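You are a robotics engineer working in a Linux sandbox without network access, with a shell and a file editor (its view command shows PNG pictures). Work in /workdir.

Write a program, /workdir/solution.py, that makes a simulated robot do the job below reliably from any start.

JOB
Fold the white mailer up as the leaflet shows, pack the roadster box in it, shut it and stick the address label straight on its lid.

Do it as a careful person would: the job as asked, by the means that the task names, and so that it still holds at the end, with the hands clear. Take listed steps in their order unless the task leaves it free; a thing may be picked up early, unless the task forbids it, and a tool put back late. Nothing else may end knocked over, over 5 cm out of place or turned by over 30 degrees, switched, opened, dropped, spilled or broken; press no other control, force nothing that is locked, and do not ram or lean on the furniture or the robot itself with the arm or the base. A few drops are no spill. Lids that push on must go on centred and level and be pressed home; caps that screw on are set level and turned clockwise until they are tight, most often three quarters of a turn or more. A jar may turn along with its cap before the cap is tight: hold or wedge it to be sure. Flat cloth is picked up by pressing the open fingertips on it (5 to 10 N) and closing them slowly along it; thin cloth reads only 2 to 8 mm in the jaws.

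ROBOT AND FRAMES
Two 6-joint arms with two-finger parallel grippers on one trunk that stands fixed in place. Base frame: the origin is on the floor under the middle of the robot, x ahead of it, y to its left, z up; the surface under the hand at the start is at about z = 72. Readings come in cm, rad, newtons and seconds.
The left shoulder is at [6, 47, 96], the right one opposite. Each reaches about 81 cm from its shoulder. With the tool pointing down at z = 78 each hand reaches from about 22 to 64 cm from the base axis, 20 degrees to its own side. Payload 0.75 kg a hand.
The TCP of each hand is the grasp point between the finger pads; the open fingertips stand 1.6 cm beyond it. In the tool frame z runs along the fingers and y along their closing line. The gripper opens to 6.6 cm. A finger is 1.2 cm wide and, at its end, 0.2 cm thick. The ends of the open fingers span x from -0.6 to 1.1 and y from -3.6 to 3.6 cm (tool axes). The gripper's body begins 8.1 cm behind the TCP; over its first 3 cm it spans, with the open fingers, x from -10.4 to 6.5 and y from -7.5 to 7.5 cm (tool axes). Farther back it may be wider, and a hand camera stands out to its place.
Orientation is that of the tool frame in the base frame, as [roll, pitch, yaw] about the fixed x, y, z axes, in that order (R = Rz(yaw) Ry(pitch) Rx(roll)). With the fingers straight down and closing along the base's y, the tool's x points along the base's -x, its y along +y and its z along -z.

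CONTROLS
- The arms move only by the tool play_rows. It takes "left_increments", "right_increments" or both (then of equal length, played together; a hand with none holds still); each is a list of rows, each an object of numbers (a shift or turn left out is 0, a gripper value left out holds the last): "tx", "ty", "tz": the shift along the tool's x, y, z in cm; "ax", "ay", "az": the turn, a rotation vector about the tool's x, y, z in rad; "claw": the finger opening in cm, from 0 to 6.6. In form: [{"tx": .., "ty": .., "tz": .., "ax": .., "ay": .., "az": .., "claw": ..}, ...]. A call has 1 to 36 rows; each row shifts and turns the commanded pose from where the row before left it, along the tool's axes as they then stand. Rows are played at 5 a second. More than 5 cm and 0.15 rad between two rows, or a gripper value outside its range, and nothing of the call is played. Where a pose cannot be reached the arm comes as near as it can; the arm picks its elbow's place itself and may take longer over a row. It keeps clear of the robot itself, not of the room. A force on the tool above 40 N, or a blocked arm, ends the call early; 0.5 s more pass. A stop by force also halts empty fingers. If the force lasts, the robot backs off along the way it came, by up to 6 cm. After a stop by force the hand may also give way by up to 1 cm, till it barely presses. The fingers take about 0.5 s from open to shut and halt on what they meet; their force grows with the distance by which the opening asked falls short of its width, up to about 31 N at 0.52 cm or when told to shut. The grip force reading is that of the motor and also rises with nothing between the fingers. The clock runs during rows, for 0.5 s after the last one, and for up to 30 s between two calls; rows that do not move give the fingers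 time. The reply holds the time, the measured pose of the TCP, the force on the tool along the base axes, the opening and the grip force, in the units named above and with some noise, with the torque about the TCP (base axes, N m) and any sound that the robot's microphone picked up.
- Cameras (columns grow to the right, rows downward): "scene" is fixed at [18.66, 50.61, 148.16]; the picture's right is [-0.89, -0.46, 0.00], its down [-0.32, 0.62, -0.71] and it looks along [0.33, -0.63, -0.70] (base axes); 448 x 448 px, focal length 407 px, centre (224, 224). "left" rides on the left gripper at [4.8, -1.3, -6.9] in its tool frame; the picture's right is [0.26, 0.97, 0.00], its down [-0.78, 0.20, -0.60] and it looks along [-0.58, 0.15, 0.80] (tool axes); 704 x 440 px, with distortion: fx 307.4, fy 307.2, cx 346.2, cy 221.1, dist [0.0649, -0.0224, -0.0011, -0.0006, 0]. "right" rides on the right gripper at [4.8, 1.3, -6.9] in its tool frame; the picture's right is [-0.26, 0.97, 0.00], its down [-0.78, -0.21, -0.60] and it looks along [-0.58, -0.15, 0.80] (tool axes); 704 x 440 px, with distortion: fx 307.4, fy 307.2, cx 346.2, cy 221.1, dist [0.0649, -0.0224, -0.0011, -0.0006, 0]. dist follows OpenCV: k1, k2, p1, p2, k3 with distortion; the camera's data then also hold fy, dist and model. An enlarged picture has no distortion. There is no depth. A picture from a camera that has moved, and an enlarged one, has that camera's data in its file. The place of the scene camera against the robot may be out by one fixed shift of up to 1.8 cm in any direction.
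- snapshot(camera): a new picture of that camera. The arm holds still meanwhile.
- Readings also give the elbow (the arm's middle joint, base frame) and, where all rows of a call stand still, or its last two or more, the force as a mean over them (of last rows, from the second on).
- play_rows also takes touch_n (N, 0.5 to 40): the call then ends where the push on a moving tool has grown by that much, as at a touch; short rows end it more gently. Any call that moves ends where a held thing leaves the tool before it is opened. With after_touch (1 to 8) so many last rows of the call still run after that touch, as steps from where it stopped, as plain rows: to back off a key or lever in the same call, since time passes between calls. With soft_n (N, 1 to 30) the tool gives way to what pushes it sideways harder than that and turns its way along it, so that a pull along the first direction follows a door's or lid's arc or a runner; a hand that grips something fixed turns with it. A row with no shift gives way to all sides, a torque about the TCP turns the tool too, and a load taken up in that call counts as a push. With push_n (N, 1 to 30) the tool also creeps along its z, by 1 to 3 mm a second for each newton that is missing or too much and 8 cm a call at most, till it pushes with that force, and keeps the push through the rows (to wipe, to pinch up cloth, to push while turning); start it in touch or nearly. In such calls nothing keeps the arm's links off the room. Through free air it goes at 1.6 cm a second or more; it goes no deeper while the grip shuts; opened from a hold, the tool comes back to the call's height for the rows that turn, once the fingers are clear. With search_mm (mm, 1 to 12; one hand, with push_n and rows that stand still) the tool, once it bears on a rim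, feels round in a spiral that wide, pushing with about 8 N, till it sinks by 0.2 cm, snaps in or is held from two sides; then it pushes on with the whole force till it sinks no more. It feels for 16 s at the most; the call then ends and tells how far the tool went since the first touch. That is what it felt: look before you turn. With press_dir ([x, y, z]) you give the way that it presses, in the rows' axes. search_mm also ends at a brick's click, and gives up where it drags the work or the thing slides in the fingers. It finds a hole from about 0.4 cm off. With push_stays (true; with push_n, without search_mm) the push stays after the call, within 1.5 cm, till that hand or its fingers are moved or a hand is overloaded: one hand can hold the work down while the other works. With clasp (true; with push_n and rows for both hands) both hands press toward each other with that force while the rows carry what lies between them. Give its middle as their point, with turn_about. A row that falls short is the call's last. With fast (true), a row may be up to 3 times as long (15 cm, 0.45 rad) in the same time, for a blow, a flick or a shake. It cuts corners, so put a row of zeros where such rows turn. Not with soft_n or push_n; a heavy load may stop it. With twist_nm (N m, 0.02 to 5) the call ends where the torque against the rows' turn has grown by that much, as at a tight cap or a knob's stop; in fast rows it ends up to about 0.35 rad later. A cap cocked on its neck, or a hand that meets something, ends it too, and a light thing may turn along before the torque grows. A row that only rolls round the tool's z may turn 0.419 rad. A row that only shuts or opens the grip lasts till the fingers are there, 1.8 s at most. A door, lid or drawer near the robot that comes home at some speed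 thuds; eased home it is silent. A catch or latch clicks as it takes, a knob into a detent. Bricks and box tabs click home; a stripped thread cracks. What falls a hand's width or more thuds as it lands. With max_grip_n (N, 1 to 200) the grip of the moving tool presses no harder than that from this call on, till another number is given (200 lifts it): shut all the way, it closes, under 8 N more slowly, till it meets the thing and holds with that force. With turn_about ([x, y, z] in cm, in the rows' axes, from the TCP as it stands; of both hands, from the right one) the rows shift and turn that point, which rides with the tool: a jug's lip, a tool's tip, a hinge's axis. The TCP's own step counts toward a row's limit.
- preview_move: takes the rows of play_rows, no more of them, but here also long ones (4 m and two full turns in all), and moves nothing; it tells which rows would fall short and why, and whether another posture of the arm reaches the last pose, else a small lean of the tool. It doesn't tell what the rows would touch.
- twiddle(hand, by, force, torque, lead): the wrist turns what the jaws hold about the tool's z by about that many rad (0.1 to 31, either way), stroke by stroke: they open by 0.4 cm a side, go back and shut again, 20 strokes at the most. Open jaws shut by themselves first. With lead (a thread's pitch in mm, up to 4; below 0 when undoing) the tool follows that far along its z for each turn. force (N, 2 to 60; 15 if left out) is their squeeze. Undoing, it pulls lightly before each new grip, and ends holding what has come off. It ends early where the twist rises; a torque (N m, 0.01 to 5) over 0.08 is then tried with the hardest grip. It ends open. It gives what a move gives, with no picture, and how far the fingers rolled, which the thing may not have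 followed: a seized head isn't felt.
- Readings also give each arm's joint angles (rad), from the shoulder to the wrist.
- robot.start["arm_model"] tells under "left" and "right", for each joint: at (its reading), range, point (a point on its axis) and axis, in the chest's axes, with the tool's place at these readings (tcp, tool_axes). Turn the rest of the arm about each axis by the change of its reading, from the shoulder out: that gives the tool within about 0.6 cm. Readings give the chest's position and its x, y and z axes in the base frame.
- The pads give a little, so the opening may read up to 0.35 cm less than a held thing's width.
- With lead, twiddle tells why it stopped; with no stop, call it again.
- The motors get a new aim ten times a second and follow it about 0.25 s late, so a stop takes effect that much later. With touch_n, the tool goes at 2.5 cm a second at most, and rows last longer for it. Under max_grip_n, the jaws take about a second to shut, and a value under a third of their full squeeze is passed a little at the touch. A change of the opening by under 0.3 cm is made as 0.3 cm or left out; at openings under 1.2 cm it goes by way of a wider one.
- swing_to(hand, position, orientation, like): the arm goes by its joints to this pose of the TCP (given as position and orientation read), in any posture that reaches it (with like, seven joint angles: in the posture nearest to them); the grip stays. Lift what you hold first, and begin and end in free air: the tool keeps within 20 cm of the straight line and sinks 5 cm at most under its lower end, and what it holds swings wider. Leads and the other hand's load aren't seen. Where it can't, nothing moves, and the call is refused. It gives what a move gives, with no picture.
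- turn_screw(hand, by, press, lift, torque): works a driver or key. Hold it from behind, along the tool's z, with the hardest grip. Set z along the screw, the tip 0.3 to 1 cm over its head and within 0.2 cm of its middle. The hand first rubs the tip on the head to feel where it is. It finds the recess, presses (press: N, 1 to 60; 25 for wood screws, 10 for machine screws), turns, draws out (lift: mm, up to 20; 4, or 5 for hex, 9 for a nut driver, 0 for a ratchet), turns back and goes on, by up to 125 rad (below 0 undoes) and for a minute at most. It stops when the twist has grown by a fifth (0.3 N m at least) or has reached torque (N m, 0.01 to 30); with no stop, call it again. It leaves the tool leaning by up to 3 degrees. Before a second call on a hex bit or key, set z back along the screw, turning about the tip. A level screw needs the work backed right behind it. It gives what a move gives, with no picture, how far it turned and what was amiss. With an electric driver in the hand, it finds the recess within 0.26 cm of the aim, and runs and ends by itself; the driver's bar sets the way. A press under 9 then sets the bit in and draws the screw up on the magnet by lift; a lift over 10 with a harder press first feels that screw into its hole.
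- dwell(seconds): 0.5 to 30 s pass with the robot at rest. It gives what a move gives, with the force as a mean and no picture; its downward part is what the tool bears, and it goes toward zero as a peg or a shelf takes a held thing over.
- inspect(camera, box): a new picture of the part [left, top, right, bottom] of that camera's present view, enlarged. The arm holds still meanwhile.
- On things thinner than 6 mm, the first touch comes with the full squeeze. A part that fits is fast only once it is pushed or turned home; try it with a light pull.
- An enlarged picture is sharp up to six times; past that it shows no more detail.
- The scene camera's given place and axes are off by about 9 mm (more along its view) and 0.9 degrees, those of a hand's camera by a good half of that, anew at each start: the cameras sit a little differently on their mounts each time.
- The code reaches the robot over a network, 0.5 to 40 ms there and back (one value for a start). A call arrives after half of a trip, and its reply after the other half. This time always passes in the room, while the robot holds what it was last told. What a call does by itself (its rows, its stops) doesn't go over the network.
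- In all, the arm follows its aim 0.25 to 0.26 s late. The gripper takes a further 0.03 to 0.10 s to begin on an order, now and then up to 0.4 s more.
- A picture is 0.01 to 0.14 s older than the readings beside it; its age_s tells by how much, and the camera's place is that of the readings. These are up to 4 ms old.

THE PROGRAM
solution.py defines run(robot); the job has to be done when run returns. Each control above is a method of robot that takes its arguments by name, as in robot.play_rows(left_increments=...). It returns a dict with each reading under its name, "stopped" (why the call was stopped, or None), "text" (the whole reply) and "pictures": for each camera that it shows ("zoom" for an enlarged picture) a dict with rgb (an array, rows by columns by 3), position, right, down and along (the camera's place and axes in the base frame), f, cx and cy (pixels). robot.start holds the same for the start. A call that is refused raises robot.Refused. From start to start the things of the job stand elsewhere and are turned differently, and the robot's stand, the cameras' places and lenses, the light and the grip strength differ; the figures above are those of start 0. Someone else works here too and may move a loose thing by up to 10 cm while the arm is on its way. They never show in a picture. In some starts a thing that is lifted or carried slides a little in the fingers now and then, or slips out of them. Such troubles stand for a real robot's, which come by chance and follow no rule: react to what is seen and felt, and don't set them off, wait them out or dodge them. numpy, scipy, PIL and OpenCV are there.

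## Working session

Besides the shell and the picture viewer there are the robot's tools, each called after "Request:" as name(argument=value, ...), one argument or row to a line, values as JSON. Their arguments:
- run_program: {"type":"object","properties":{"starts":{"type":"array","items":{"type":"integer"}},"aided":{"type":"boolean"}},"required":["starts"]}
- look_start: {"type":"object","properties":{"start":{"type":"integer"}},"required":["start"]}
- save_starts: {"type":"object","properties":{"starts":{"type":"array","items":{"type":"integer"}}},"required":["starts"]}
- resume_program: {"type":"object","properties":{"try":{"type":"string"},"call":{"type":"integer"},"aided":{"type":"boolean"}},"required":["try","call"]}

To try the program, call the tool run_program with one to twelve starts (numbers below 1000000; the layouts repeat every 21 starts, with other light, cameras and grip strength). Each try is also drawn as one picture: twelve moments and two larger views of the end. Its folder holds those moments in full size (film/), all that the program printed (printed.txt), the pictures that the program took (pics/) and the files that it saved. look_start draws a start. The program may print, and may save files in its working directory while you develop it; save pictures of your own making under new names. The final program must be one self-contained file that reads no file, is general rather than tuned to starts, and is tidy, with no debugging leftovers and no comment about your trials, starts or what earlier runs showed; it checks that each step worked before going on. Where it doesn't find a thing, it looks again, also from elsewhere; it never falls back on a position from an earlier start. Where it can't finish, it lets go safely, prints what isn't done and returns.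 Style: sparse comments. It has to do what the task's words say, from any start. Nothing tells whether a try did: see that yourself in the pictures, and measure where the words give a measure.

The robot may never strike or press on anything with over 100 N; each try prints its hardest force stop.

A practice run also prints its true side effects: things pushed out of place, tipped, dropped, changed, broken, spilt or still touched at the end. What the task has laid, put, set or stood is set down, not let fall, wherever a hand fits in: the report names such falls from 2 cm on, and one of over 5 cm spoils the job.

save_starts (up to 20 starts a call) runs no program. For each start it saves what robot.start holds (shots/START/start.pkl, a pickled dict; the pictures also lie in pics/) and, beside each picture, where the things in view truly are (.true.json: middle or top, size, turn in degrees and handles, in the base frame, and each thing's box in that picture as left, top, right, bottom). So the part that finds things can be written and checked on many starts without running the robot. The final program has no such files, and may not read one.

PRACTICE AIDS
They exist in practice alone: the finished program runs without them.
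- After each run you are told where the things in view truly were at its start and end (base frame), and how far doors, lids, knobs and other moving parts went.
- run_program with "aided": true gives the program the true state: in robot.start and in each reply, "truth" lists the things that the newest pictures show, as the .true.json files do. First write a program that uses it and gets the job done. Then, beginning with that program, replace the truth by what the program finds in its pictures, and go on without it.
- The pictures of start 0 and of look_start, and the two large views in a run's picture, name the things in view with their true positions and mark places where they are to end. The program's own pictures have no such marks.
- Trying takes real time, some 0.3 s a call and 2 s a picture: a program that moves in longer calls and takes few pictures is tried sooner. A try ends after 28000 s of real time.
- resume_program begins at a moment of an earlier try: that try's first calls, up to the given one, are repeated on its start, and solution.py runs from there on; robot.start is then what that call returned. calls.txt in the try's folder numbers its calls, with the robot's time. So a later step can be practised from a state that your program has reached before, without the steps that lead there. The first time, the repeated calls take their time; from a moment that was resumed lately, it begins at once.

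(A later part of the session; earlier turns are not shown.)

Request:
run_program(
  starts=[0,2,4,5,6,7,9,10,11,17,18,19],
  aided=true,
)

```text
start 0: the program ran to its end; ended at 1066 s after 742 calls; force stops 0; side effects: none; picture: runs/144_start0/film.png
truly, at the start (base frame, cm): white mailer middle [37.8, -5.1, 72.1], turned -73.0 degrees; roadster box middle [53.3, 22.5, 73.7], turned 136.0 degrees; white mailer inside top [38.2, -5.0, 72.3], turned -73.0 degrees; address label middle [51.1, -34.1, 79.5], turned -127.0 degrees; white mailer right front ear middle [33.9, -17.6, 72.1], turned to -0.0 degrees (shut 90.0, open 0.0); white mailer right outer wall middle [41.2, -15.8, 72.1], turned to -0.0 degrees (shut 90.0, open 0.0); white mailer right wall top middle [42.0, -18.4, 72.1], turned to 0.0 degrees (shut 90.0, open 0.0); white mailer right inner wall middle [42.8, -21.0, 72.1], turned to 0.0 degrees (shut 90.0, open 0.0); white mailer left inner wall middle [32.8, 10.8, 72.1], turned to 0.0 degrees (shut 90.0, open 0.0); white mailer left wall top middle [33.6, 8.3, 72.1], turned to 0.0 degrees (shut 90.0, open 0.0); white mailer right back ear middle [48.2, -13.1, 72.1], turned to 0.0 degrees (shut 90.0, open 0.0); white mailer left outer wall middle [34.4, 5.6, 72.1], turned to -0.0 degrees (shut 90.0, open 0.0); white mailer front wall middle [30.5, -7.4, 72.1], turned to 0.0 degrees (shut 90.0, open 0.0); white mailer left back ear middle [41.8, 7.4, 72.1], turned to 0.0 degrees (shut 90.0, open 0.0); white mailer left front ear middle [27.4, 2.9, 72.1], turned to -0.0 degrees (shut 90.0, open 0.0); white mailer back wall middle [45.1, -2.8, 72.1], turned to -0.0 degrees (shut 90.0, open 0.0)
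truly, at the end (base frame, cm): white mailer middle [40.3, -1.2, 72.1], turned -92.0 degrees; white mailer inside top [40.7, -1.3, 72.3], turned -92.0 degrees; address label middle [40.4, -3.3, 76.9], turned -91.0 degrees; label feeder middle [54.5, -36.7, 75.7], turned -127.0 degrees; white mailer right wall top middle [40.0, -9.8, 77.0], turned to 83.8 degrees (shut 90.0, open 0.0); white mailer left wall top middle [40.5, 7.3, 77.0], turned to 82.6 degrees (shut 90.0, open 0.0); white mailer right outer wall middle [40.0, -10.1, 74.6], turned to 89.4 degrees (shut 90.0, open 0.0); white mailer right inner wall middle [40.0, -9.4, 74.7], turned to 95.3 degrees (shut 90.0, open 0.0); white mailer right lid wing middle [40.0, -9.0, 75.0], turned to 88.7 degrees (shut 90.0, open 0.0); white mailer left outer wall middle [40.6, 7.6, 74.6], turned to 89.4 degrees (shut 90.0, open 0.0); white mailer left inner wall middle [40.5, 6.9, 74.7], turned to 96.4 degrees (shut 90.0, open 0.0); white mailer left lid wing middle [40.5, 6.4, 75.0], turned to 90.5 degrees (shut 90.0, open 0.0); white mailer front wall middle [35.0, -1.1, 74.5], turned to 89.4 degrees (shut 90.0, open 0.0); white mailer tuck flap middle [35.3, -1.1, 74.4], turned to 88.0 degrees (shut 90.0, open 0.0); white mailer lid middle [40.3, -1.2, 76.7], turned to 91.4 degrees (shut 90.0, open 0.0)
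truly, parts that move: white mailer right front ear turns from 90 (shut) to 0 (open) degrees: -0 at the start, -40.7 to 139.3 on the way, 89.4 at the end; white mailer right outer wall turns from 90 (shut) to 0 (open) degrees: -0 at the start, -0.1 to 90.5 on the way, 89.4 at the end; white mailer right wall top turns from 90 (shut) to 0 (open) degrees: 0 at the start, 0 to 99.3 on the way, 83.8 at the end; white mailer right inner wall turns from 90 (shut) to 0 (open) degrees: 0 at the start, 0 to 107.1 on the way, 95.3 at the end; white mailer left inner wall turns from 90 (shut) to 0 (open) degrees: 0 at the start, 0 to 108.6 on the way, 96.4 at the end; white mailer left wall top turns from 90 (shut) to 0 (open) degrees: 0 at the start, 0 to 99.1 on the way, 82.6 at the end; white mailer right back ear turns from 90 (shut) to 0 (open) degrees: 0 at the start, -0.2 to 139.9 on the way, 89.5 at the end; white mailer left outer wall turns from 90 (shut) to 0 (open) degrees: -0 at the start, -0.1 to 90.6 on the way, 89.4 at the end

start 2: the program ran to its end; ended at 1067 s after 762 calls; force stops 0; side effects: none; picture: runs/144_start2/film.png
truly, at the start (base frame, cm): white mailer middle [26.8, -6.6, 72.1], turned -90.0 degrees; roadster box middle [45.3, 11.2, 73.7], turned -39.0 degrees; white mailer inside top [27.2, -6.6, 72.3], turned -90.0 degrees; address label middle [41.4, -34.8, 79.5], turned -98.0 degrees; label feeder middle [45.7, -35.4, 75.7], turned -98.0 degrees; white mailer left back ear middle [34.4, 4.1, 72.1], turned to 0.0 degrees (shut 90.0, open 0.0); white mailer left lid wing middle [42.2, 2.7, 72.1], turned to 0.0 degrees (shut 90.0, open 0.0); white mailer left outer wall middle [26.9, 4.6, 72.1], turned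 to -0.0 degrees (shut 90.0, open 0.0); white mailer left wall top middle [26.9, 7.4, 72.1], turned to 0.0 degrees (shut 90.0, open 0.0); white mailer back wall middle [34.5, -6.7, 72.1], turned to -0.0 degrees (shut 90.0, open 0.0); white mailer left inner wall middle [26.9, 10.0, 72.1], turned to 0.0 degrees (shut 90.0, open 0.0); white mailer lid middle [42.0, -6.7, 72.1], turned to -0.0 degrees (shut 90.0, open 0.0); white mailer left front ear middle [19.4, 4.2, 72.1], turned to -0.0 degrees (shut 90.0, open 0.0); white mailer tuck flap middle [49.1, -6.7, 72.1], turned to 0.0 degrees (shut 90.0, open 0.0); white mailer right inner wall middle [26.8, -23.3, 72.1], turned to 0.0 degrees (shut 90.0, open 0.0); white mailer right lid wing middle [42.1, -16.1, 72.1], turned to 0.0 degrees (shut 90.0, open 0.0)
truly, at the end (base frame, cm): white mailer middle [40.8, -1.1, 72.1], turned -91.0 degrees; white mailer inside top [41.2, -1.1, 72.3], turned -91.0 degrees; address label middle [41.0, -3.1, 76.9], turned -91.0 degrees; label feeder middle [45.7, -35.4, 75.7], turned -98.0 degrees; white mailer right wall top middle [40.7, -9.6, 77.0], turned to 80.3 degrees (shut 90.0, open 0.0); white mailer right outer wall middle [40.7, -10.0, 74.6], turned to 89.5 degrees (shut 90.0, open 0.0); white mailer left wall top middle [41.0, 7.4, 77.0], turned to 82.3 degrees (shut 90.0, open 0.0); white mailer right inner wall middle [40.7, -9.3, 74.7], turned to 98.7 degrees (shut 90.0, open 0.0); white mailer right lid wing middle [40.7, -8.8, 75.0], turned to 88.7 degrees (shut 90.0, open 0.0); white mailer left outer wall middle [41.0, 7.7, 74.6], turned to 89.5 degrees (shut 90.0, open 0.0); white mailer left inner wall middle [41.0, 7.0, 74.7], turned to 96.8 degrees (shut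 90.0, open 0.0); white mailer left lid wing middle [41.0, 6.6, 75.0], turned to 89.7 degrees (shut 90.0, open 0.0); white mailer front wall middle [35.6, -1.0, 74.5], turned to 89.3 degrees (shut 90.0, open 0.0); white mailer tuck flap middle [35.9, -1.1, 74.4], turned to 88.0 degrees (shut 90.0, open 0.0); white mailer lid middle [40.9, -1.1, 76.7], turned to 91.4 degrees (shut 90.0, open 0.0)
truly, parts that move: white mailer left back ear turns from 90 (shut) to 0 (open) degrees: 0 at the start, -5.7 to 137.9 on the way, 89.5 at the end; white mailer left lid wing turns from 90 (shut) to 0 (open) degrees: 0 at the start, 0 to 167.4 on the way, 89.7 at the end; white mailer left outer wall turns from 90 (shut) to 0 (open) degrees: -0 at the start, -0.1 to 90.5 on the way, 89.5 at the end; white mailer left wall top turns from 90 (shut) to 0 (open) degrees: 0 at the start, 0 to 98.5 on the way, 82.3 at the end; white mailer back wall turns from 90 (shut) to 0 (open) degrees: -0 at the start, -0 to 135.5 on the way, 91.2 at the end; white mailer left inner wall turns from 90 (shut) to 0 (open) degrees: 0 at the start, 0 to 111.1 on the way, 96.8 at the end; white mailer lid turns from 90 (shut) to 0 (open) degrees: -0 at the start, -21.5 to 91.5 on the way, 91.4 at the end; white mailer left front ear turns from 90 (shut) to 0 (open) degrees: -0 at the start, -31.9 to 137.5 on the way, 89.4 at the end

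start 4: the program ran to its end; ended at 1169 s after 835 calls; force stops 0; side effects: none; picture: runs/144_start4/film.png
truly, at the start (base frame, cm): white mailer middle [37.1, -18.5, 72.1], turned -36.0 degrees; roadster box middle [49.3, 21.7, 73.7], turned 88.0 degrees; white mailer inside top [37.3, -18.1, 72.3], turned -36.0 degrees; address label middle [41.1, -39.3, 79.5], turned -119.0 degrees; label feeder middle [44.9, -41.4, 75.7], turned -119.0 degrees; white mailer left lid wing middle [38.5, -0.6, 72.1], turned to 0.0 degrees (shut 90.0, open 0.0); white mailer left back ear middle [32.8, -6.1, 72.1], turned to 0.0 degrees (shut 90.0, open 0.0); white mailer right front ear middle [41.4, -30.9, 72.1], turned to -0.0 degrees (shut 90.0, open 0.0); white mailer lid middle [46.0, -6.2, 72.1], turned to -0.0 degrees (shut 90.0, open 0.0); white mailer tuck flap middle [50.2, -0.5, 72.1], turned to 0.0 degrees (shut 90.0, open 0.0); white mailer left inner wall middle [23.6, -8.7, 72.1], turned to 0.0 degrees (shut 90.0, open 0.0); white mailer left wall top middle [25.8, -10.2, 72.1], turned to 0.0 degrees (shut 90.0, open 0.0); white mailer back wall middle [41.6, -12.3, 72.1], turned to -0.0 degrees (shut 90.0, open 0.0); white mailer left outer wall middle [28.0, -11.8, 72.1], turned to -0.0 degrees (shut 90.0, open 0.0); white mailer front wall middle [32.6, -24.6, 72.1], turned to 0.0 degrees (shut 90.0, open 0.0); white mailer right wall top middle [48.4, -26.7, 72.1], turned to 0.0 degrees (shut 90.0, open 0.0)
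truly, at the end (base frame, cm): white mailer inside top [40.2, -1.2, 72.3], turned -90.0 degrees; address label middle [40.2, -3.1, 76.9], turned -90.0 degrees; label feeder middle [44.9, -41.4, 75.7], turned -119.0 degrees; white mailer right wall top middle [39.8, -9.7, 77.0], turned to 80.7 degrees (shut 90.0, open 0.0); white mailer right front ear middle [36.8, -9.7, 74.4], turned to 89.4 degrees (shut 90.0, open 0.0); white mailer left wall top middle [39.8, 7.3, 77.0], turned to 86.6 degrees (shut 90.0, open 0.0); white mailer right outer wall middle [39.8, -10.0, 74.6], turned to 89.5 degrees (shut 90.0, open 0.0); white mailer right inner wall middle [39.8, -9.3, 74.7], turned to 98.3 degrees (shut 90.0, open 0.0); white mailer left outer wall middle [39.8, 7.7, 74.6], turned to 89.4 degrees (shut 90.0, open 0.0); white mailer right lid wing middle [39.9, -8.9, 75.0], turned to 88.7 degrees (shut 90.0, open 0.0); white mailer left inner wall middle [39.8, 7.0, 74.6], turned to 92.5 degrees (shut 90.0, open 0.0); white mailer left lid wing middle [39.8, 6.6, 75.0], turned to 88.6 degrees (shut 90.0, open 0.0); white mailer front wall middle [34.6, -1.2, 74.5], turned to 89.3 degrees (shut 90.0, open 0.0); white mailer tuck flap middle [34.9, -1.2, 74.4], turned to 88.0 degrees (shut 90.0, open 0.0); white mailer lid middle [39.9, -1.2, 76.7], turned to 91.4 degrees (shut 90.0, open 0.0)
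truly, parts that move: white mailer left lid wing turns from 90 (shut) to 0 (open) degrees: 0 at the start, -0.3 to 164.4 on the way, 88.6 at the end; white mailer left back ear turns from 90 (shut) to 0 (open) degrees: 0 at the start, -5.5 to 135.2 on the way, 89.4 at the end; white mailer right front ear turns from 90 (shut) to 0 (open) degrees: -0 at the start, -38.1 to 136.7 on the way, 89.4 at the end; white mailer lid turns from 90 (shut) to 0 (open) degrees: -0 at the start, -19.9 to 91.5 on the way, 91.4 at the end; white mailer tuck flap turns from 90 (shut) to 0 (open) degrees: 0 at the start, -0.7 to 116.2 on the way, 88 at the end; white mailer left inner wall turns from 90 (shut) to 0 (open) degrees: 0 at the start, 0 to 109.1 on the way, 92.5 at the end; white mailer left wall top turns from 90 (shut) to 0 (open) degrees: 0 at the start, 0 to 99 on the way, 86.6 at the end; white mailer back wall turns from 90 (shut) to 0 (open) degrees: -0 at the start, -0 to 135.2 on the way, 91.2 at the end
Trying again: the label is no longer where it was seen

start 5: the program ran to its end; ended at 1074 s after 742 calls; force stops 0; side effects: none; picture: runs/144_start5/film.png
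truly, at the start (base frame, cm): white mailer middle [32.4, -2.4, 72.1], turned -83.0 degrees; roadster box middle [56.9, 15.1, 73.7], turned -73.0 degrees; white mailer inside top [32.8, -2.4, 72.3], turned -83.0 degrees; address label middle [48.8, -32.7, 79.5], turned -107.0 degrees; label feeder middle [52.9, -33.9, 75.7], turned -107.0 degrees; white mailer right inner wall middle [34.3, -19.0, 72.1], turned to 0.0 degrees (shut 90.0, open 0.0); white mailer right wall top middle [34.0, -16.3, 72.1], turned to 0.0 degrees (shut 90.0, open 0.0); white mailer right back ear middle [41.1, -12.2, 72.1], turned to 0.0 degrees (shut 90.0, open 0.0); white mailer left outer wall middle [31.1, 8.7, 72.1], turned to -0.0 degrees (shut 90.0, open 0.0); white mailer left back ear middle [38.6, 9.1, 72.1], turned to 0.0 degrees (shut 90.0, open 0.0); white mailer left wall top middle [30.8, 11.5, 72.1], turned to 0.0 degrees (shut 90.0, open 0.0); white mailer right outer wall middle [33.7, -13.6, 72.1], turned to -0.0 degrees (shut 90.0, open 0.0); white mailer left inner wall middle [30.5, 14.1, 72.1], turned to 0.0 degrees (shut 90.0, open 0.0); white mailer right lid wing middle [48.7, -10.0, 72.1], turned to 0.0 degrees (shut 90.0, open 0.0); white mailer left front ear middle [23.7, 7.4, 72.1], turned to -0.0 degrees (shut 90.0, open 0.0); white mailer back wall middle [40.0, -1.5, 72.1], turned to -0.0 degrees (shut 90.0, open 0.0)
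truly, at the end (base frame, cm): white mailer middle [39.4, -0.7, 72.1], turned -92.0 degrees; white mailer inside top [39.8, -0.7, 72.3], turned -92.0 degrees; address label middle [39.8, -2.6, 76.9], turned -91.0 degrees; label feeder middle [52.9, -33.9, 75.7], turned -107.0 degrees; white mailer right wall top middle [39.2, -9.2, 77.0], turned to 80.2 degrees (shut 90.0, open 0.0); white mailer left wall top middle [39.6, 7.8, 77.0], turned to 81.2 degrees (shut 90.0, open 0.0); white mailer right outer wall middle [39.2, -9.6, 74.6], turned to 89.5 degrees (shut 90.0, open 0.0); white mailer right inner wall middle [39.2, -8.9, 74.7], turned to 98.8 degrees (shut 90.0, open 0.0); white mailer right lid wing middle [39.2, -8.5, 75.0], turned to 88.7 degrees (shut 90.0, open 0.0); white mailer left outer wall middle [39.6, 8.1, 74.6], turned to 89.5 degrees (shut 90.0, open 0.0); white mailer left inner wall middle [39.6, 7.4, 74.7], turned to 97.8 degrees (shut 90.0, open 0.0); white mailer left lid wing middle [39.6, 7.0, 75.0], turned to 90.7 degrees (shut 90.0, open 0.0); white mailer front wall middle [34.1, -0.6, 74.5], turned to 89.4 degrees (shut 90.0, open 0.0); white mailer tuck flap middle [34.4, -0.6, 74.4], turned to 88.0 degrees (shut 90.0, open 0.0); white mailer lid middle [39.5, -0.7, 76.7], turned to 91.4 degrees (shut 90.0, open 0.0)
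truly, parts that move: white mailer right inner wall turns from 90 (shut) to 0 (open) degrees: 0 at the start, 0 to 102.7 on the way, 98.8 at the end; white mailer right wall top turns from 90 (shut) to 0 (open) degrees: 0 at the start, 0 to 99.2 on the way, 80.2 at the end; white mailer right back ear turns from 90 (shut) to 0 (open) degrees: 0 at the start, -1 to 140.4 on the way, 89.5 at the end; white mailer left outer wall turns from 90 (shut) to 0 (open) degrees: -0 at the start, -0.1 to 90.6 on the way, 89.5 at the end; white mailer left back ear turns from 90 (shut) to 0 (open) degrees: 0 at the start, -6 to 143 on the way, 89.5 at the end; white mailer left wall top turns from 90 (shut) to 0 (open) degrees: 0 at the start, 0 to 99.1 on the way, 81.2 at the end; white mailer right outer wall turns from 90 (shut) to 0 (open) degrees: -0 at the start, -0.1 to 90.5 on the way, 89.5 at the end; white mailer left inner wall turns from 90 (shut) to 0 (open) degrees: 0 at the start, 0 to 112.8 on the way, 97.8 at the end

start 6: the program ran to its end; ended at 1140 s after 822 calls; force stops 0; side effects: none; picture: runs/144_start6/film.png
truly, at the start (base frame, cm): white mailer middle [32.4, -4.1, 72.1], turned -51.0 degrees; roadster box middle [53.0, 19.2, 73.7], turned 128.0 degrees; white mailer inside top [32.7, -3.8, 72.3], turned -51.0 degrees; address label middle [40.6, -40.8, 79.5], turned -95.0 degrees; white mailer left lid wing middle [38.2, 12.9, 72.1], turned to 0.0 degrees (shut 90.0, open 0.0); white mailer lid middle [44.1, 5.6, 72.1], turned to -0.0 degrees (shut 90.0, open 0.0); white mailer left back ear middle [31.4, 9.0, 72.1], turned to 0.0 degrees (shut 90.0, open 0.0); white mailer tuck flap middle [49.6, 10.1, 72.1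], turned to 0.0 degrees (shut 90.0, open 0.0); white mailer back wall middle [38.3, 0.8, 72.1], turned to -0.0 degrees (shut 90.0, open 0.0); white mailer left outer wall middle [25.3, 4.6, 72.1], turned to -0.0 degrees (shut 90.0, open 0.0); white mailer left wall top middle [23.5, 6.7, 72.1], turned to 0.0 degrees (shut 90.0, open 0.0); white mailer right lid wing middle [50.2, -1.6, 72.1], turned to 0.0 degrees (shut 90.0, open 0.0); white mailer left inner wall middle [21.8, 8.8, 72.1], turned to 0.0 degrees (shut 90.0, open 0.0); label feeder middle [44.9, -41.2, 75.7], turned -95.0 degrees; white mailer right back ear middle [45.0, -7.6, 72.1], turned to 0.0 degrees (shut 90.0, open 0.0); white mailer right inner wall middle [43.0, -16.9, 72.1], turned to 0.0 degrees (shut 90.0, open 0.0)
truly, at the end (base frame, cm): white mailer middle [39.8, -0.2, 72.1], turned -91.0 degrees; white mailer inside top [40.2, -0.2, 72.3], turned -91.0 degrees; address label middle [40.3, -2.3, 76.9], turned -90.0 degrees; label feeder middle [44.9, -41.2, 75.7], turned -95.0 degrees; white mailer right wall top middle [39.7, -8.7, 77.0], turned to 81.9 degrees (shut 90.0, open 0.0); white mailer left wall top middle [39.9, 8.3, 77.0], turned to 82.7 degrees (shut 90.0, open 0.0); white mailer right outer wall middle [39.7, -9.1, 74.6], turned to 89.5 degrees (shut 90.0, open 0.0); white mailer right inner wall middle [39.7, -8.4, 74.7], turned to 97.2 degrees (shut 90.0, open 0.0); white mailer left outer wall middle [39.9, 8.6, 74.6], turned to 89.4 degrees (shut 90.0, open 0.0); white mailer right lid wing middle [39.7, -7.9, 75.0], turned to 90.8 degrees (shut 90.0, open 0.0); white mailer left inner wall middle [39.9, 7.9, 74.7], turned to 96.4 degrees (shut 90.0, open 0.0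); white mailer left lid wing middle [39.9, 7.5, 75.0], turned to 90.6 degrees (shut 90.0, open 0.0); white mailer front wall middle [34.6, -0.2, 74.5], turned to 89.4 degrees (shut 90.0, open 0.0); white mailer tuck flap middle [34.9, -0.2, 74.4], turned to 88.0 degrees (shut 90.0, open 0.0); white mailer lid middle [39.9, -0.2, 76.7], turned to 91.4 degrees (shut 90.0, open 0.0)
truly, parts that move: white mailer left lid wing turns from 90 (shut) to 0 (open) degrees: 0 at the start, 0 to 167.4 on the way, 90.6 at the end; white mailer lid turns from 90 (shut) to 0 (open) degrees: -0 at the start, -21.7 to 91.5 on the way, 91.4 at the end; white mailer left back ear turns from 90 (shut) to 0 (open) degrees: 0 at the start, -6.9 to 137.9 on the way, 89.5 at the end; white mailer tuck flap turns from 90 (shut) to 0 (open) degrees: 0 at the start, -3 to 122.1 on the way, 88 at the end; white mailer back wall turns from 90 (shut) to 0 (open) degrees: -0 at the start, -0 to 135.3 on the way, 91.2 at the end; white mailer left outer wall turns from 90 (shut) to 0 (open) degrees: -0 at the start, -0 to 90.5 on the way, 89.4 at the end; white mailer left wall top turns from 90 (shut) to 0 (open) degrees: 0 at the start, 0 to 98.2 on the way, 82.7 at the end; white mailer right lid wing turns from 90 (shut) to 0 (open) degrees: 0 at the start, 0 to 165.9 on the way, 90.8 at the end
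Trying again: the left hand did not get there

start 7: the program ran to its end; ended at 1077 s after 770 calls; force stops 0; side effects: none; picture: runs/144_start7/film.png
truly, at the start (base frame, cm): white mailer middle [35.3, -5.4, 72.1], turned -106.0 degrees; roadster box middle [43.4, 20.7, 73.7], turned -155.0 degrees; white mailer inside top [35.7, -5.5, 72.3], turned -106.0 degrees; address label middle [39.6, -34.6, 79.5], turned -83.0 degrees; label feeder middle [43.9, -34.1, 75.7], turned -83.0 degrees; white mailer right lid wing middle [47.4, -18.7, 72.1], turned to 0.0 degrees (shut 90.0, open 0.0); white mailer right back ear middle [39.6, -17.8, 72.1], turned to 0.0 degrees (shut 90.0, open 0.0); white mailer right inner wall middle [30.7, -21.4, 72.1], turned to 0.0 degrees (shut 90.0, open 0.0); white mailer left front ear middle [31.1, 7.0, 72.1], turned to -0.0 degrees (shut 90.0, open 0.0); white mailer left wall top middle [39.2, 8.0, 72.1], turned to 0.0 degrees (shut 90.0, open 0.0); white mailer left inner wall middle [40.0, 10.6, 72.1], turned to 0.0 degrees (shut 90.0, open 0.0); white mailer left outer wall middle [38.5, 5.4, 72.1], turned to -0.0 degrees (shut 90.0, open 0.0); white mailer right outer wall middle [32.2, -16.2, 72.1], turned to -0.0 degrees (shut 90.0, open 0.0); white mailer left back ear middle [45.5, 2.8, 72.1], turned to 0.0 degrees (shut 90.0, open 0.0); white mailer front wall middle [28.0, -3.3, 72.1], turned to 0.0 degrees (shut 90.0, open 0.0); white mailer lid middle [49.9, -9.6, 72.1], turned to -0.0 degrees (shut 90.0, open 0.0)
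truly, at the end (base frame, cm): white mailer inside top [39.6, -1.0, 72.3], turned -92.0 degrees; address label middle [39.6, -3.2, 76.9], turned -92.0 degrees; label feeder middle [43.9, -34.1, 75.7], turned -83.0 degrees; white mailer right wall top middle [39.0, -9.6, 77.0], turned to 80.6 degrees (shut 90.0, open 0.0); white mailer left wall top middle [39.5, 7.5, 77.0], turned to 87.2 degrees (shut 90.0, open 0.0); white mailer right outer wall middle [39.0, -9.9, 74.6], turned to 89.5 degrees (shut 90.0, open 0.0); white mailer left outer wall middle [39.5, 7.8, 74.6], turned to 89.4 degrees (shut 90.0, open 0.0); white mailer right inner wall middle [39.0, -9.2, 74.7], turned to 98.4 degrees (shut 90.0, open 0.0); white mailer right lid wing middle [39.0, -8.8, 75.0], turned to 89.2 degrees (shut 90.0, open 0.0); white mailer left inner wall middle [39.5, 7.1, 74.6], turned to 91.9 degrees (shut 90.0, open 0.0); white mailer left lid wing middle [39.5, 6.5, 75.0], turned to 97.0 degrees (shut 90.0, open 0.0); white mailer front wall middle [34.0, -0.9, 74.5], turned to 89.3 degrees (shut 90.0, open 0.0); white mailer tuck flap middle [34.3, -0.9, 74.4], turned to 88.0 degrees (shut 90.0, open 0.0); blue t-shirt middle [51.3, -67.1, 75.2], its own corners (two of the hem, then the upper outer ends) [[43.4, -67.5, 72.1], [50.6, -66.7, 72.1], [56.2, -76.9, 72.1], [45.8, -59.4, 72.1]], the middle of its top edge [59.7, -69.3, 72.5], 21% lying open; white mailer lid middle [39.3, -1.0, 76.7], turned to 91.4 degrees (shut 90.0, open 0.0)
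truly, parts that move: white mailer right lid wing turns from 90 (shut) to 0 (open) degrees: 0 at the start, 0 to 165 on the way, 89.2 at the end; white mailer right back ear turns from 90 (shut) to 0 (open) degrees: 0 at the start, -0.7 to 139.6 on the way, 89.5 at the end; white mailer right inner wall turns from 90 (shut) to 0 (open) degrees: 0 at the start, 0 to 107.5 on the way, 98.4 at the end; white mailer left front ear turns from 90 (shut) to 0 (open) degrees: -0 at the start, -31.6 to 136 on the way, 89.4 at the end; white mailer left wall top turns from 90 (shut) to 0 (open) degrees: 0 at the start, 0 to 99.2 on the way, 87.2 at the end; white mailer left inner wall turns from 90 (shut) to 0 (open) degrees: 0 at the start, 0 to 99.3 on the way, 91.9 at the end; white mailer left outer wall turns from 90 (shut) to 0 (open) degrees: -0 at the start, -0.1 to 90.6 on the way, 89.4 at the end; white mailer right outer wall turns from 90 (shut) to 0 (open) degrees: -0 at the start, -0 to 90.6 on the way, 89.5 at the end
Trying again: the roadster box is not held

start 9: the program ran to its end; ended at 1050 s after 742 calls; force stops 0; side effects: none; picture: runs/144_start9/film.png
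truly, at the start (base frame, cm): white mailer middle [33.4, -8.1, 72.1], turned -98.0 degrees; roadster box middle [52.2, 10.1, 73.7], turned -60.0 degrees; white mailer inside top [33.8, -8.2, 72.3], turned -98.0 degrees; address label middle [44.6, -39.5, 79.5], turned -57.0 degrees; label feeder middle [48.2, -37.1, 75.7], turned -57.0 degrees; white mailer right inner wall middle [31.1, -24.6, 72.1], turned to 0.0 degrees (shut 90.0, open 0.0); white mailer right back ear middle [39.4, -19.8, 72.1], turned to 0.0 degrees (shut 90.0, open 0.0); white mailer right wall top middle [31.5, -22.0, 72.1], turned to 0.0 degrees (shut 90.0, open 0.0); white mailer right outer wall middle [31.9, -19.3, 72.1], turned to -0.0 degrees (shut 90.0, open 0.0); white mailer right lid wing middle [47.2, -19.5, 72.1], turned to 0.0 degrees (shut 90.0, open 0.0); white mailer right front ear middle [24.5, -17.7, 72.1], turned to -0.0 degrees (shut 90.0, open 0.0); white mailer back wall middle [41.0, -9.2, 72.1], turned to -0.0 degrees (shut 90.0, open 0.0); white mailer lid middle [48.4, -10.2, 72.1], turned to -0.0 degrees (shut 90.0, open 0.0); white mailer tuck flap middle [55.5, -11.2, 72.1], turned to 0.0 degrees (shut 90.0, open 0.0); white mailer front wall middle [25.9, -7.1, 72.1], turned to 0.0 degrees (shut 90.0, open 0.0); white mailer left lid wing middle [49.8, -0.9, 72.1], turned to 0.0 degrees (shut 90.0, open 0.0)
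truly, at the end (base frame, cm): white mailer middle [40.0, -0.7, 72.1], turned -92.0 degrees; white mailer inside top [40.4, -0.7, 72.3], turned -92.0 degrees; address label middle [40.4, -2.8, 76.9], turned -92.0 degrees; label feeder middle [48.2, -37.1, 75.7], turned -57.0 degrees; white mailer right wall top middle [39.8, -9.2, 77.0], turned to 81.0 degrees (shut 90.0, open 0.0); white mailer left wall top middle [40.3, 7.9, 77.0], turned to 82.7 degrees (shut 90.0, open 0.0); white mailer right outer wall middle [39.8, -9.5, 74.6], turned to 89.5 degrees (shut 90.0, open 0.0); white mailer right inner wall middle [39.8, -8.8, 74.7], turned to 98.1 degrees (shut 90.0, open 0.0); white mailer left outer wall middle [40.3, 8.2, 74.6], turned to 89.4 degrees (shut 90.0, open 0.0); white mailer right lid wing middle [39.8, -8.3, 75.0], turned to 90.1 degrees (shut 90.0, open 0.0); white mailer left inner wall middle [40.3, 7.5, 74.7], turned to 96.4 degrees (shut 90.0, open 0.0); white mailer left lid wing middle [40.3, 6.9, 75.0], turned to 95.6 degrees (shut 90.0, open 0.0); white mailer front wall middle [34.8, -0.5, 74.5], turned to 89.4 degrees (shut 90.0, open 0.0); white mailer tuck flap middle [35.1, -0.5, 74.4], turned to 88.0 degrees (shut 90.0, open 0.0)
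truly, parts that move: white mailer right inner wall turns from 90 (shut) to 0 (open) degrees: 0 at the start, 0 to 108.6 on the way, 98.1 at the end; white mailer right back ear turns from 90 (shut) to 0 (open) degrees: 0 at the start, -1.1 to 139.7 on the way, 89.5 at the end; white mailer right wall top turns from 90 (shut) to 0 (open) degrees: 0 at the start, 0 to 99.3 on the way, 81 at the end; white mailer right outer wall turns from 90 (shut) to 0 (open) degrees: -0 at the start, -0 to 90.5 on the way, 89.5 at the end; white mailer right lid wing turns from 90 (shut) to 0 (open) degrees: 0 at the start, -4.9 to 163 on the way, 90.1 at the end; white mailer right front ear turns from 90 (shut) to 0 (open) degrees: -0 at the start, -38.4 to 139.2 on the way, 89.4 at the end; white mailer back wall turns from 90 (shut) to 0 (open) degrees: -0 at the start, -0 to 135 on the way, 91.2 at the end; white mailer lid turns from 90 (shut) to 0 (open) degrees: -0 at the start, -18.3 to 91.5 on the way, 91.4 at the end

start 10: the program ran to its end; ended at 1205 s after 843 calls; force stops 0; side effects: none; picture: runs/144_start10/film.png
truly, at the start (base frame, cm): white mailer middle [42.3, -16.0, 72.1], turned -102.0 degrees; roadster box middle [48.9, 16.5, 73.7], turned -46.0 degrees; white mailer inside top [42.7, -16.1, 72.3], turned -102.0 degrees; address label middle [53.9, -44.5, 79.5], turned -69.0 degrees; white mailer left front ear middle [37.1, -3.9, 72.1], turned to -0.0 degrees (shut 90.0, open 0.0); white mailer left wall top middle [45.1, -2.3, 72.1], turned to 0.0 degrees (shut 90.0, open 0.0); white mailer left outer wall middle [44.5, -5.0, 72.1], turned to -0.0 degrees (shut 90.0, open 0.0); white mailer left inner wall middle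 [45.6, 0.3, 72.1], turned to 0.0 degrees (shut 90.0, open 0.0); white mailer front wall middle [34.8, -14.5, 72.1], turned to 0.0 degrees (shut 90.0, open 0.0); white mailer right inner wall middle [39.0, -32.3, 72.1], turned to 0.0 degrees (shut 90.0, open 0.0); white mailer right wall top middle [39.5, -29.7, 72.1], turned to 0.0 degrees (shut 90.0, open 0.0); white mailer right outer wall middle [40.0, -27.0, 72.1], turned to -0.0 degrees (shut 90.0, open 0.0); white mailer left back ear middle [51.8, -7.0, 72.1], turned to 0.0 degrees (shut 90.0, open 0.0); white mailer right back ear middle [47.5, -28.0, 72.1], turned to 0.0 degrees (shut 90.0, open 0.0); white mailer right front ear middle [32.8, -25.0, 72.1], turned to -0.0 degrees (shut 90.0, open 0.0); white mailer back wall middle [49.8, -17.5, 72.1], turned to -0.0 degrees (shut 90.0, open 0.0)
truly, at the end (base frame, cm): white mailer middle [51.6, 3.2, 77.4], turned -86.0 degrees; roadster box middle [49.8, 3.0, 74.5], turned -86.0 degrees; address label middle [53.9, -44.5, 79.5], turned -69.0 degrees; white mailer tuck flap middle [35.0, 2.1, 79.7], turned to -1.0 degrees (shut 90.0, open 0.0); white mailer lid middle [41.9, 2.6, 81.4], turned to 13.4 degrees (shut 90.0, open 0.0); white mailer back wall middle [49.2, 3.1, 82.6], turned to 90.3 degrees (shut 90.0, open 0.0); white mailer right lid wing middle [42.7, -5.1, 79.7], turned to 89.1 degrees (shut 90.0, open 0.0); white mailer left outer wall middle [48.6, 11.9, 77.4], turned to 89.4 degrees (shut 90.0, open 0.0); white mailer right wall top middle [47.4, -5.6, 77.4], turned to 80.8 degrees (shut 90.0, open 0.0); white mailer right outer wall middle [49.8, -5.7, 77.4], turned to 89.5 degrees (shut 90.0, open 0.0); label feeder middle [57.9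, -43.0, 75.7], turned -69.0 degrees; mailer leaflet middle [75.3, -4.1, 85.3], turned -79.0 degrees
truly, parts that move: white mailer left front ear turns from 90 (shut) to 0 (open) degrees: -0 at the start, -31 to 132 on the way, 89.4 at the end; white mailer left wall top turns from 90 (shut) to 0 (open) degrees: 0 at the start, 0 to 98.6 on the way, 82.5 at the end; white mailer left outer wall turns from 90 (shut) to 0 (open) degrees: -0 at the start, -0.1 to 90.5 on the way, 89.4 at the end; white mailer left inner wall turns from 90 (shut) to 0 (open) degrees: 0 at the start, 0 to 110.9 on the way, 96.6 at the end; white mailer front wall turns from 90 (shut) to 0 (open) degrees: 0 at the start, 0 to 149.1 on the way, 90.1 at the end; white mailer right inner wall turns from 90 (shut) to 0 (open) degrees: 0 at the start, 0 to 100.7 on the way, 98.2 at the end; white mailer right wall top turns from 90 (shut) to 0 (open) degrees: 0 at the start, 0 to 98.7 on the way, 80.8 at the end; white mailer right outer wall turns from 90 (shut) to 0 (open) degrees: -0 at the start, -0 to 90.5 on the way, 89.5 at the end

start 11: the program ran to its end; ended at 1071 s after 767 calls; force stops 0; side effects: none; picture: runs/144_start11/film.png
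truly, at the start (base frame, cm): white mailer middle [26.9, -10.2, 72.1], turned -89.0 degrees; roadster box middle [52.7, 8.4, 73.7], turned 157.0 degrees; white mailer inside top [27.3, -10.2, 72.3], turned -89.0 degrees; address label middle [46.2, -38.1, 79.5], turned -91.0 degrees; label feeder middle [50.5, -38.2, 75.7], turned -91.0 degrees; white mailer right lid wing middle [42.4, -19.3, 72.1], turned to 0.0 degrees (shut 90.0, open 0.0); white mailer right back ear middle [34.7, -20.8, 72.1], turned to 0.0 degrees (shut 90.0, open 0.0); white mailer right inner wall middle [27.3, -26.8, 72.1], turned to 0.0 degrees (shut 90.0, open 0.0); white mailer right wall top middle [27.2, -24.2, 72.1], turned to 0.0 degrees (shut 90.0, open 0.0); white mailer right outer wall middle [27.2, -21.4, 72.1], turned to -0.0 degrees (shut 90.0, open 0.0); white mailer lid middle [42.1, -9.9, 72.1], turned to -0.0 degrees (shut 90.0, open 0.0); white mailer back wall middle [34.6, -10.0, 72.1], turned to -0.0 degrees (shut 90.0, open 0.0); white mailer tuck flap middle [49.2, -9.8, 72.1], turned to 0.0 degrees (shut 90.0, open 0.0); white mailer right front ear middle [19.6, -21.1, 72.1], turned to -0.0 degrees (shut 90.0, open 0.0); mailer leaflet middle [75.1, -20.4, 85.3], turned -84.0 degrees; white mailer front wall middle [19.3, -10.3, 72.1], turned to 0.0 degrees (shut 90.0, open 0.0)
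truly, at the end (base frame, cm): white mailer middle [40.1, -1.1, 72.1], turned -93.0 degrees; white mailer inside top [40.5, -1.1, 72.3], turned -93.0 degrees; address label middle [40.2, -2.9, 76.9], turned -93.0 degrees; label feeder middle [50.5, -38.2, 75.7], turned -91.0 degrees; white mailer right wall top middle [39.6, -9.6, 77.0], turned to 80.8 degrees (shut 90.0, open 0.0); white mailer right outer wall middle [39.6, -9.9, 74.6], turned to 89.5 degrees (shut 90.0, open 0.0); white mailer left wall top middle [40.6, 7.4, 77.0], turned to 82.1 degrees (shut 90.0, open 0.0); white mailer right inner wall middle [39.6, -9.2, 74.7], turned to 98.2 degrees (shut 90.0, open 0.0); white mailer right lid wing middle [39.7, -8.8, 75.0], turned to 90.3 degrees (shut 90.0, open 0.0); white mailer left outer wall middle [40.6, 7.8, 74.6], turned to 89.5 degrees (shut 90.0, open 0.0); white mailer left inner wall middle [40.6, 7.1, 74.7], turned to 97.0 degrees (shut 90.0, open 0.0); white mailer left lid wing middle [40.6, 6.5, 75.0], turned to 92.8 degrees (shut 90.0, open 0.0); white mailer front wall middle [34.8, -0.8, 74.5], turned to 89.4 degrees (shut 90.0, open 0.0); white mailer tuck flap middle [35.1, -0.8, 74.4], turned to 88.0 degrees (shut 90.0, open 0.0); white mailer lid middle [40.2, -1.1, 76.7], turned to 91.5 degrees (shut 90.0, open 0.0)
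truly, parts that move: white mailer right lid wing turns from 90 (shut) to 0 (open) degrees: 0 at the start, 0 to 161.9 on the way, 90.3 at the end; white mailer right back ear turns from 90 (shut) to 0 (open) degrees: 0 at the start, -0.9 to 139.6 on the way, 89.5 at the end; white mailer right inner wall turns from 90 (shut) to 0 (open) degrees: 0 at the start, 0 to 104.5 on the way, 98.2 at the end; white mailer right wall top turns from 90 (shut) to 0 (open) degrees: 0 at the start, 0 to 98.9 on the way, 80.8 at the end; white mailer right outer wall turns from 90 (shut) to 0 (open) degrees: -0 at the start, -0.1 to 90.5 on the way, 89.5 at the end; white mailer lid turns from 90 (shut) to 0 (open) degrees: -0 at the start, -18.4 to 91.5 on the way, 91.5 at the end; white mailer back wall turns from 90 (shut) to 0 (open) degrees: -0 at the start, -0 to 134.9 on the way, 91.1 at the end; white mailer tuck flap turns from 90 (shut) to 0 (open) degrees: 0 at the start, -2.1 to 122.7 on the way, 88 at the end

start 17: the program ran to its end; ended at 1149 s after 818 calls; force stops 0; side effects: none; picture: runs/144_start17/film.png
truly, at the start (base frame, cm): white mailer middle [36.6, -10.0, 72.1], turned -119.0 degrees; roadster box middle [51.1, 19.2, 73.7], turned -19.0 degrees; white mailer inside top [37.0, -10.2, 72.3], turned -119.0 degrees; address label middle [46.9, -38.4, 79.5], turned -56.0 degrees; white mailer left front ear middle [35.4, 3.1, 72.1], turned to -0.0 degrees (shut 90.0, open 0.0); label feeder middle [50.4, -36.0, 75.7], turned -56.0 degrees; white mailer left wall top middle [43.5, 2.2, 72.1], turned to 0.0 degrees (shut 90.0, open 0.0); white mailer left inner wall middle [44.8, 4.5, 72.1], turned to 0.0 degrees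 (shut 90.0, open 0.0); white mailer right lid wing middle [45.3, -25.7, 72.1], turned to 0.0 degrees (shut 90.0, open 0.0); white mailer left outer wall middle [42.2, -0.2, 72.1], turned to -0.0 degrees (shut 90.0, open 0.0); white mailer right back ear middle [37.9, -23.0, 72.1], turned to 0.0 degrees (shut 90.0, open 0.0); white mailer front wall middle [30.0, -6.2, 72.1], turned to 0.0 degrees (shut 90.0, open 0.0); white mailer lid middle [49.8, -17.4, 72.1], turned to -0.0 degrees (shut 90.0, open 0.0); white mailer back wall middle [43.3, -13.8, 72.1], turned to -0.0 degrees (shut 90.0, open 0.0); white mailer tuck flap middle [56.0, -21.0, 72.1], turned to 0.0 degrees (shut 90.0, open 0.0); white mailer right outer wall middle [31.1, -19.8, 72.1], turned to -0.0 degrees (shut 90.0, open 0.0)
truly, at the end (base frame, cm): white mailer middle [40.9, -0.4, 72.1], turned -90.0 degrees; white mailer inside top [41.3, -0.4, 72.3], turned -90.0 degrees; address label middle [41.0, -2.7, 76.9], turned -90.0 degrees; label feeder middle [50.4, -36.0, 75.7], turned -56.0 degrees; white mailer right wall top middle [40.9, -8.9, 77.0], turned to 81.1 degrees (shut 90.0, open 0.0); white mailer left wall top middle [41.0, 8.1, 77.0], turned to 83.6 degrees (shut 90.0, open 0.0); white mailer right outer wall middle [40.9, -9.3, 74.6], turned to 89.5 degrees (shut 90.0, open 0.0); white mailer left outer wall middle [41.0, 8.4, 74.6], turned to 89.4 degrees (shut 90.0, open 0.0); white mailer right inner wall middle [40.9, -8.6, 74.7], turned to 97.9 degrees (shut 90.0, open 0.0); white mailer right lid wing middle [40.9, -8.1, 75.0], turned to 89.4 degrees (shut 90.0, open 0.0); white mailer left inner wall middle [41.0, 7.7, 74.7], turned to 95.5 degrees (shut 90.0, open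 0.0); white mailer left lid wing middle [41.0, 7.3, 75.0], turned to 88.8 degrees (shut 90.0, open 0.0); white mailer front wall middle [35.7, -0.4, 74.5], turned to 89.3 degrees (shut 90.0, open 0.0); white mailer tuck flap middle [36.0, -0.4, 74.4], turned to 88.0 degrees (shut 90.0, open 0.0); white mailer lid middle [41.0, -0.4, 76.7], turned to 91.4 degrees (shut 90.0, open 0.0)
truly, parts that move: white mailer left front ear turns from 90 (shut) to 0 (open) degrees: -0 at the start, -30.9 to 131.9 on the way, 89.4 at the end; white mailer left wall top turns from 90 (shut) to 0 (open) degrees: 0 at the start, 0 to 98.7 on the way, 83.6 at the end; white mailer left inner wall turns from 90 (shut) to 0 (open) degrees: 0 at the start, 0 to 108.4 on the way, 95.5 at the end; white mailer right lid wing turns from 90 (shut) to 0 (open) degrees: 0 at the start, 0 to 163.2 on the way, 89.4 at the end; white mailer left outer wall turns from 90 (shut) to 0 (open) degrees: -0 at the start, -0.1 to 90.5 on the way, 89.4 at the end; white mailer right back ear turns from 90 (shut) to 0 (open) degrees: 0 at the start, -1.4 to 137.2 on the way, 89.5 at the end; white mailer front wall turns from 90 (shut) to 0 (open) degrees: 0 at the start, 0 to 149.1 on the way, 89.3 at the end; white mailer lid turns from 90 (shut) to 0 (open) degrees: -0 at the start, -26 to 91.5 on the way, 91.4 at the end
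Trying again: the left hand cannot reach [42. -1. 92.]

start 18: the program ran to its end; ended at 1067 s after 744 calls; force stops 0; side effects: none; picture: runs/144_start18/film.png
truly, at the start (base frame, cm): white mailer middle [32.9, -2.8, 72.1], turned -75.0 degrees; roadster box middle [56.7, 20.3, 73.7], turned -138.0 degrees; white mailer inside top [33.3, -2.7, 72.3], turned -75.0 degrees; address label middle [52.7, -31.3, 79.5], turned -125.0 degrees; white mailer right inner wall middle [37.3, -18.9, 72.1], turned to 0.0 degrees (shut 90.0, open 0.0); white mailer right wall top middle [36.6, -16.3, 72.1], turned to 0.0 degrees (shut 90.0, open 0.0); white mailer right outer wall middle [35.9, -13.6, 72.1], turned to -0.0 degrees (shut 90.0, open 0.0); white mailer right back ear middle [43.0, -11.2, 72.1], turned to 0.0 degrees (shut 90.0, open 0.0); white mailer right front ear middle [28.5, -15.1, 72.1], turned to -0.0 degrees (shut 90.0, open 0.0); white mailer right lid wing middle [50.1, -7.8, 72.1], turned to 0.0 degrees (shut 90.0, open 0.0); white mailer back wall middle [40.3, -0.8, 72.1], turned to -0.0 degrees (shut 90.0, open 0.0); white mailer front wall middle [25.5, -4.8, 72.1], turned to 0.0 degrees (shut 90.0, open 0.0); white mailer left inner wall middle [28.5, 13.3, 72.1], turned to 0.0 degrees (shut 90.0, open 0.0); white mailer left wall top middle [29.2, 10.7, 72.1], turned to 0.0 degrees (shut 90.0, open 0.0); label feeder middle [56.2, -33.8, 75.7], turned -125.0 degrees; white mailer left outer wall middle [29.9, 8.1, 72.1], turned to -0.0 degrees (shut 90.0, open 0.0)
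truly, at the end (base frame, cm): white mailer middle [39.7, -0.5, 72.1], turned -91.0 degrees; white mailer inside top [40.1, -0.5, 72.3], turned -91.0 degrees; address label middle [39.8, -2.5, 76.9], turned -90.0 degrees; label feeder middle [56.2, -33.8, 75.7], turned -125.0 degrees; white mailer right wall top middle [39.6, -9.0, 77.0], turned to 80.7 degrees (shut 90.0, open 0.0); white mailer left wall top middle [39.8, 8.1, 77.0], turned to 82.7 degrees (shut 90.0, open 0.0); white mailer right outer wall middle [39.5, -9.3, 74.6], turned to 89.5 degrees (shut 90.0, open 0.0); white mailer right inner wall middle [39.6, -8.6, 74.7], turned to 98.3 degrees (shut 90.0, open 0.0); white mailer right lid wing middle [39.6, -8.0, 75.0], turned to 95.0 degrees (shut 90.0, open 0.0); white mailer left outer wall middle [39.8, 8.4, 74.6], turned to 89.4 degrees (shut 90.0, open 0.0); white mailer left inner wall middle [39.7, 7.7, 74.7], turned to 96.4 degrees (shut 90.0, open 0.0); white mailer left lid wing middle [39.8, 7.3, 75.0], turned to 88.7 degrees (shut 90.0, open 0.0); white mailer front wall middle [34.4, -0.4, 74.5], turned to 89.4 degrees (shut 90.0, open 0.0); white mailer tuck flap middle [34.7, -0.4, 74.4], turned to 87.9 degrees (shut 90.0, open 0.0); white mailer lid middle [39.7, -0.5, 76.7], turned to 91.5 degrees (shut 90.0, open 0.0)
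truly, parts that move: white mailer right inner wall turns from 90 (shut) to 0 (open) degrees: 0 at the start, 0 to 109.8 on the way, 98.3 at the end; white mailer right wall top turns from 90 (shut) to 0 (open) degrees: 0 at the start, 0 to 98.7 on the way, 80.7 at the end; white mailer right outer wall turns from 90 (shut) to 0 (open) degrees: -0 at the start, -0.1 to 90.5 on the way, 89.5 at the end; white mailer right back ear turns from 90 (shut) to 0 (open) degrees: 0 at the start, -1.4 to 139.1 on the way, 89.5 at the end; white mailer right front ear turns from 90 (shut) to 0 (open) degrees: -0 at the start, -38.5 to 138.4 on the way, 89.4 at the end; white mailer right lid wing turns from 90 (shut) to 0 (open) degrees: 0 at the start, 0 to 166.1 on the way, 95 at the end; white mailer back wall turns from 90 (shut) to 0 (open) degrees: -0 at the start, -0 to 135.6 on the way, 91.1 at the end; white mailer front wall turns from 90 (shut) to 0 (open) degrees: 0 at the start, 0 to 149 on the way, 89.4 at the end

start 19: the program ran to its end; ended at 1075 s after 759 calls; force stops 0; side effects: none; picture: runs/144_start19/film.png
truly, at the start (base frame, cm): white mailer middle [28.4, -5.6, 72.1], turned -103.0 degrees; roadster box middle [50.2, 19.4, 73.7], turned 73.0 degrees; white mailer inside top [28.8, -5.7, 72.3], turned -103.0 degrees; address label middle [43.2, -33.8, 79.5], turned -84.0 degrees; label feeder middle [47.5, -33.4, 75.7], turned -84.0 degrees; white mailer left wall top middle [31.5, 8.0, 72.1], turned to 0.0 degrees (shut 90.0, open 0.0); white mailer left inner wall middle [32.1, 10.6, 72.1], turned to 0.0 degrees (shut 90.0, open 0.0); white mailer left outer wall middle [30.9, 5.3, 72.1], turned to -0.0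 degrees (shut 90.0, open 0.0); white mailer left back ear middle [38.1, 3.2, 72.1], turned to 0.0 degrees (shut 90.0, open 0.0); white mailer left front ear middle [23.4, 6.5, 72.1], turned to -0.0 degrees (shut 90.0, open 0.0); white mailer left lid wing middle [45.3, 0.2, 72.1], turned to 0.0 degrees (shut 90.0, open 0.0); white mailer back wall middle [35.8, -7.3, 72.1], turned to -0.0 degrees (shut 90.0, open 0.0); white mailer right lid wing middle [41.2, -18.2, 72.1], turned to 0.0 degrees (shut 90.0, open 0.0); white mailer front wall middle [20.9, -3.9, 72.1], turned to 0.0 degrees (shut 90.0, open 0.0); white mailer lid middle [43.1, -9.0, 72.1], turned to -0.0 degrees (shut 90.0, open 0.0); blue t-shirt middle [51.3, -62.1, 75.2], its own corners (two of the hem, then the upper outer ends) [[43.4, -62.5, 72.1], [50.6, -61.7, 72.1], [56.2, -71.9, 72.1], [45.8, -54.4, 72.1]], the middle of its top edge [59.7, -64.3, 72.5], 21% lying open
truly, at the end (base frame, cm): white mailer middle [40.5, -0.7, 72.1], turned -91.0 degrees; white mailer inside top [40.9, -0.7, 72.3], turned -91.0 degrees; address label middle [41.0, -3.1, 76.9], turned -91.0 degrees; label feeder middle [47.5, -33.4, 75.7], turned -85.0 degrees; white mailer right wall top middle [40.4, -9.2, 77.0], turned to 81.1 degrees (shut 90.0, open 0.0); white mailer left wall top middle [40.6, 7.9, 77.0], turned to 83.1 degrees (shut 90.0, open 0.0); white mailer right outer wall middle [40.4, -9.5, 74.6], turned to 89.5 degrees (shut 90.0, open 0.0); white mailer right inner wall middle [40.4, -8.8, 74.7], turned to 97.9 degrees (shut 90.0, open 0.0); white mailer right lid wing middle [40.4, -8.3, 75.0], turned to 91.6 degrees (shut 90.0, open 0.0); white mailer left outer wall middle [40.7,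 8.2, 74.6], turned to 89.4 degrees (shut 90.0, open 0.0); white mailer left inner wall middle [40.6, 7.5, 74.7], turned to 96.0 degrees (shut 90.0, open 0.0); white mailer left lid wing middle [40.7, 7.1, 75.0], turned to 88.7 degrees (shut 90.0, open 0.0); blue t-shirt middle [51.3, -62.1, 75.2], its own corners (two of the hem, then the upper outer ends) [[43.4, -62.5, 72.1], [50.6, -61.7, 72.1], [56.2, -71.9, 72.1], [45.8, -54.4, 72.1]], the middle of its top edge [59.7, -64.3, 72.5], 21% lying open; red price sign middle [24.0, -75.0, 73.7], turned -90.0 degrees; green size sign middle [32.0, -75.0, 73.7], turned -90.0 degrees; white mailer front wall middle [35.2, -0.6, 74.5], turned to 89.4 degrees (shut 90.0, open 0.0)
truly, parts that move: white mailer left wall top turns from 90 (shut) to 0 (open) degrees: 0 at the start, 0 to 98.8 on the way, 83.1 at the end; white mailer left inner wall turns from 90 (shut) to 0 (open) degrees: 0 at the start, 0 to 109.8 on the way, 96 at the end; white mailer left outer wall turns from 90 (shut) to 0 (open) degrees: -0 at the start, -0.1 to 90.6 on the way, 89.4 at the end; white mailer left back ear turns from 90 (shut) to 0 (open) degrees: 0 at the start, -6.7 to 138.3 on the way, 89.5 at the end; white mailer left front ear turns from 90 (shut) to 0 (open) degrees: -0 at the start, -21.8 to 137.1 on the way, 89.4 at the end; white mailer left lid wing turns from 90 (shut) to 0 (open) degrees: 0 at the start, -1.2 to 164.7 on the way, 88.7 at the end; white mailer back wall turns from 90 (shut) to 0 (open) degrees: -0 at the start, -0 to 135.6 on the way, 91.1 at the end; white mailer right lid wing turns from 90 (shut) to 0 (open) degrees: 0 at the start, -0.5 to 162 on the way, 91.6 at the end
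```

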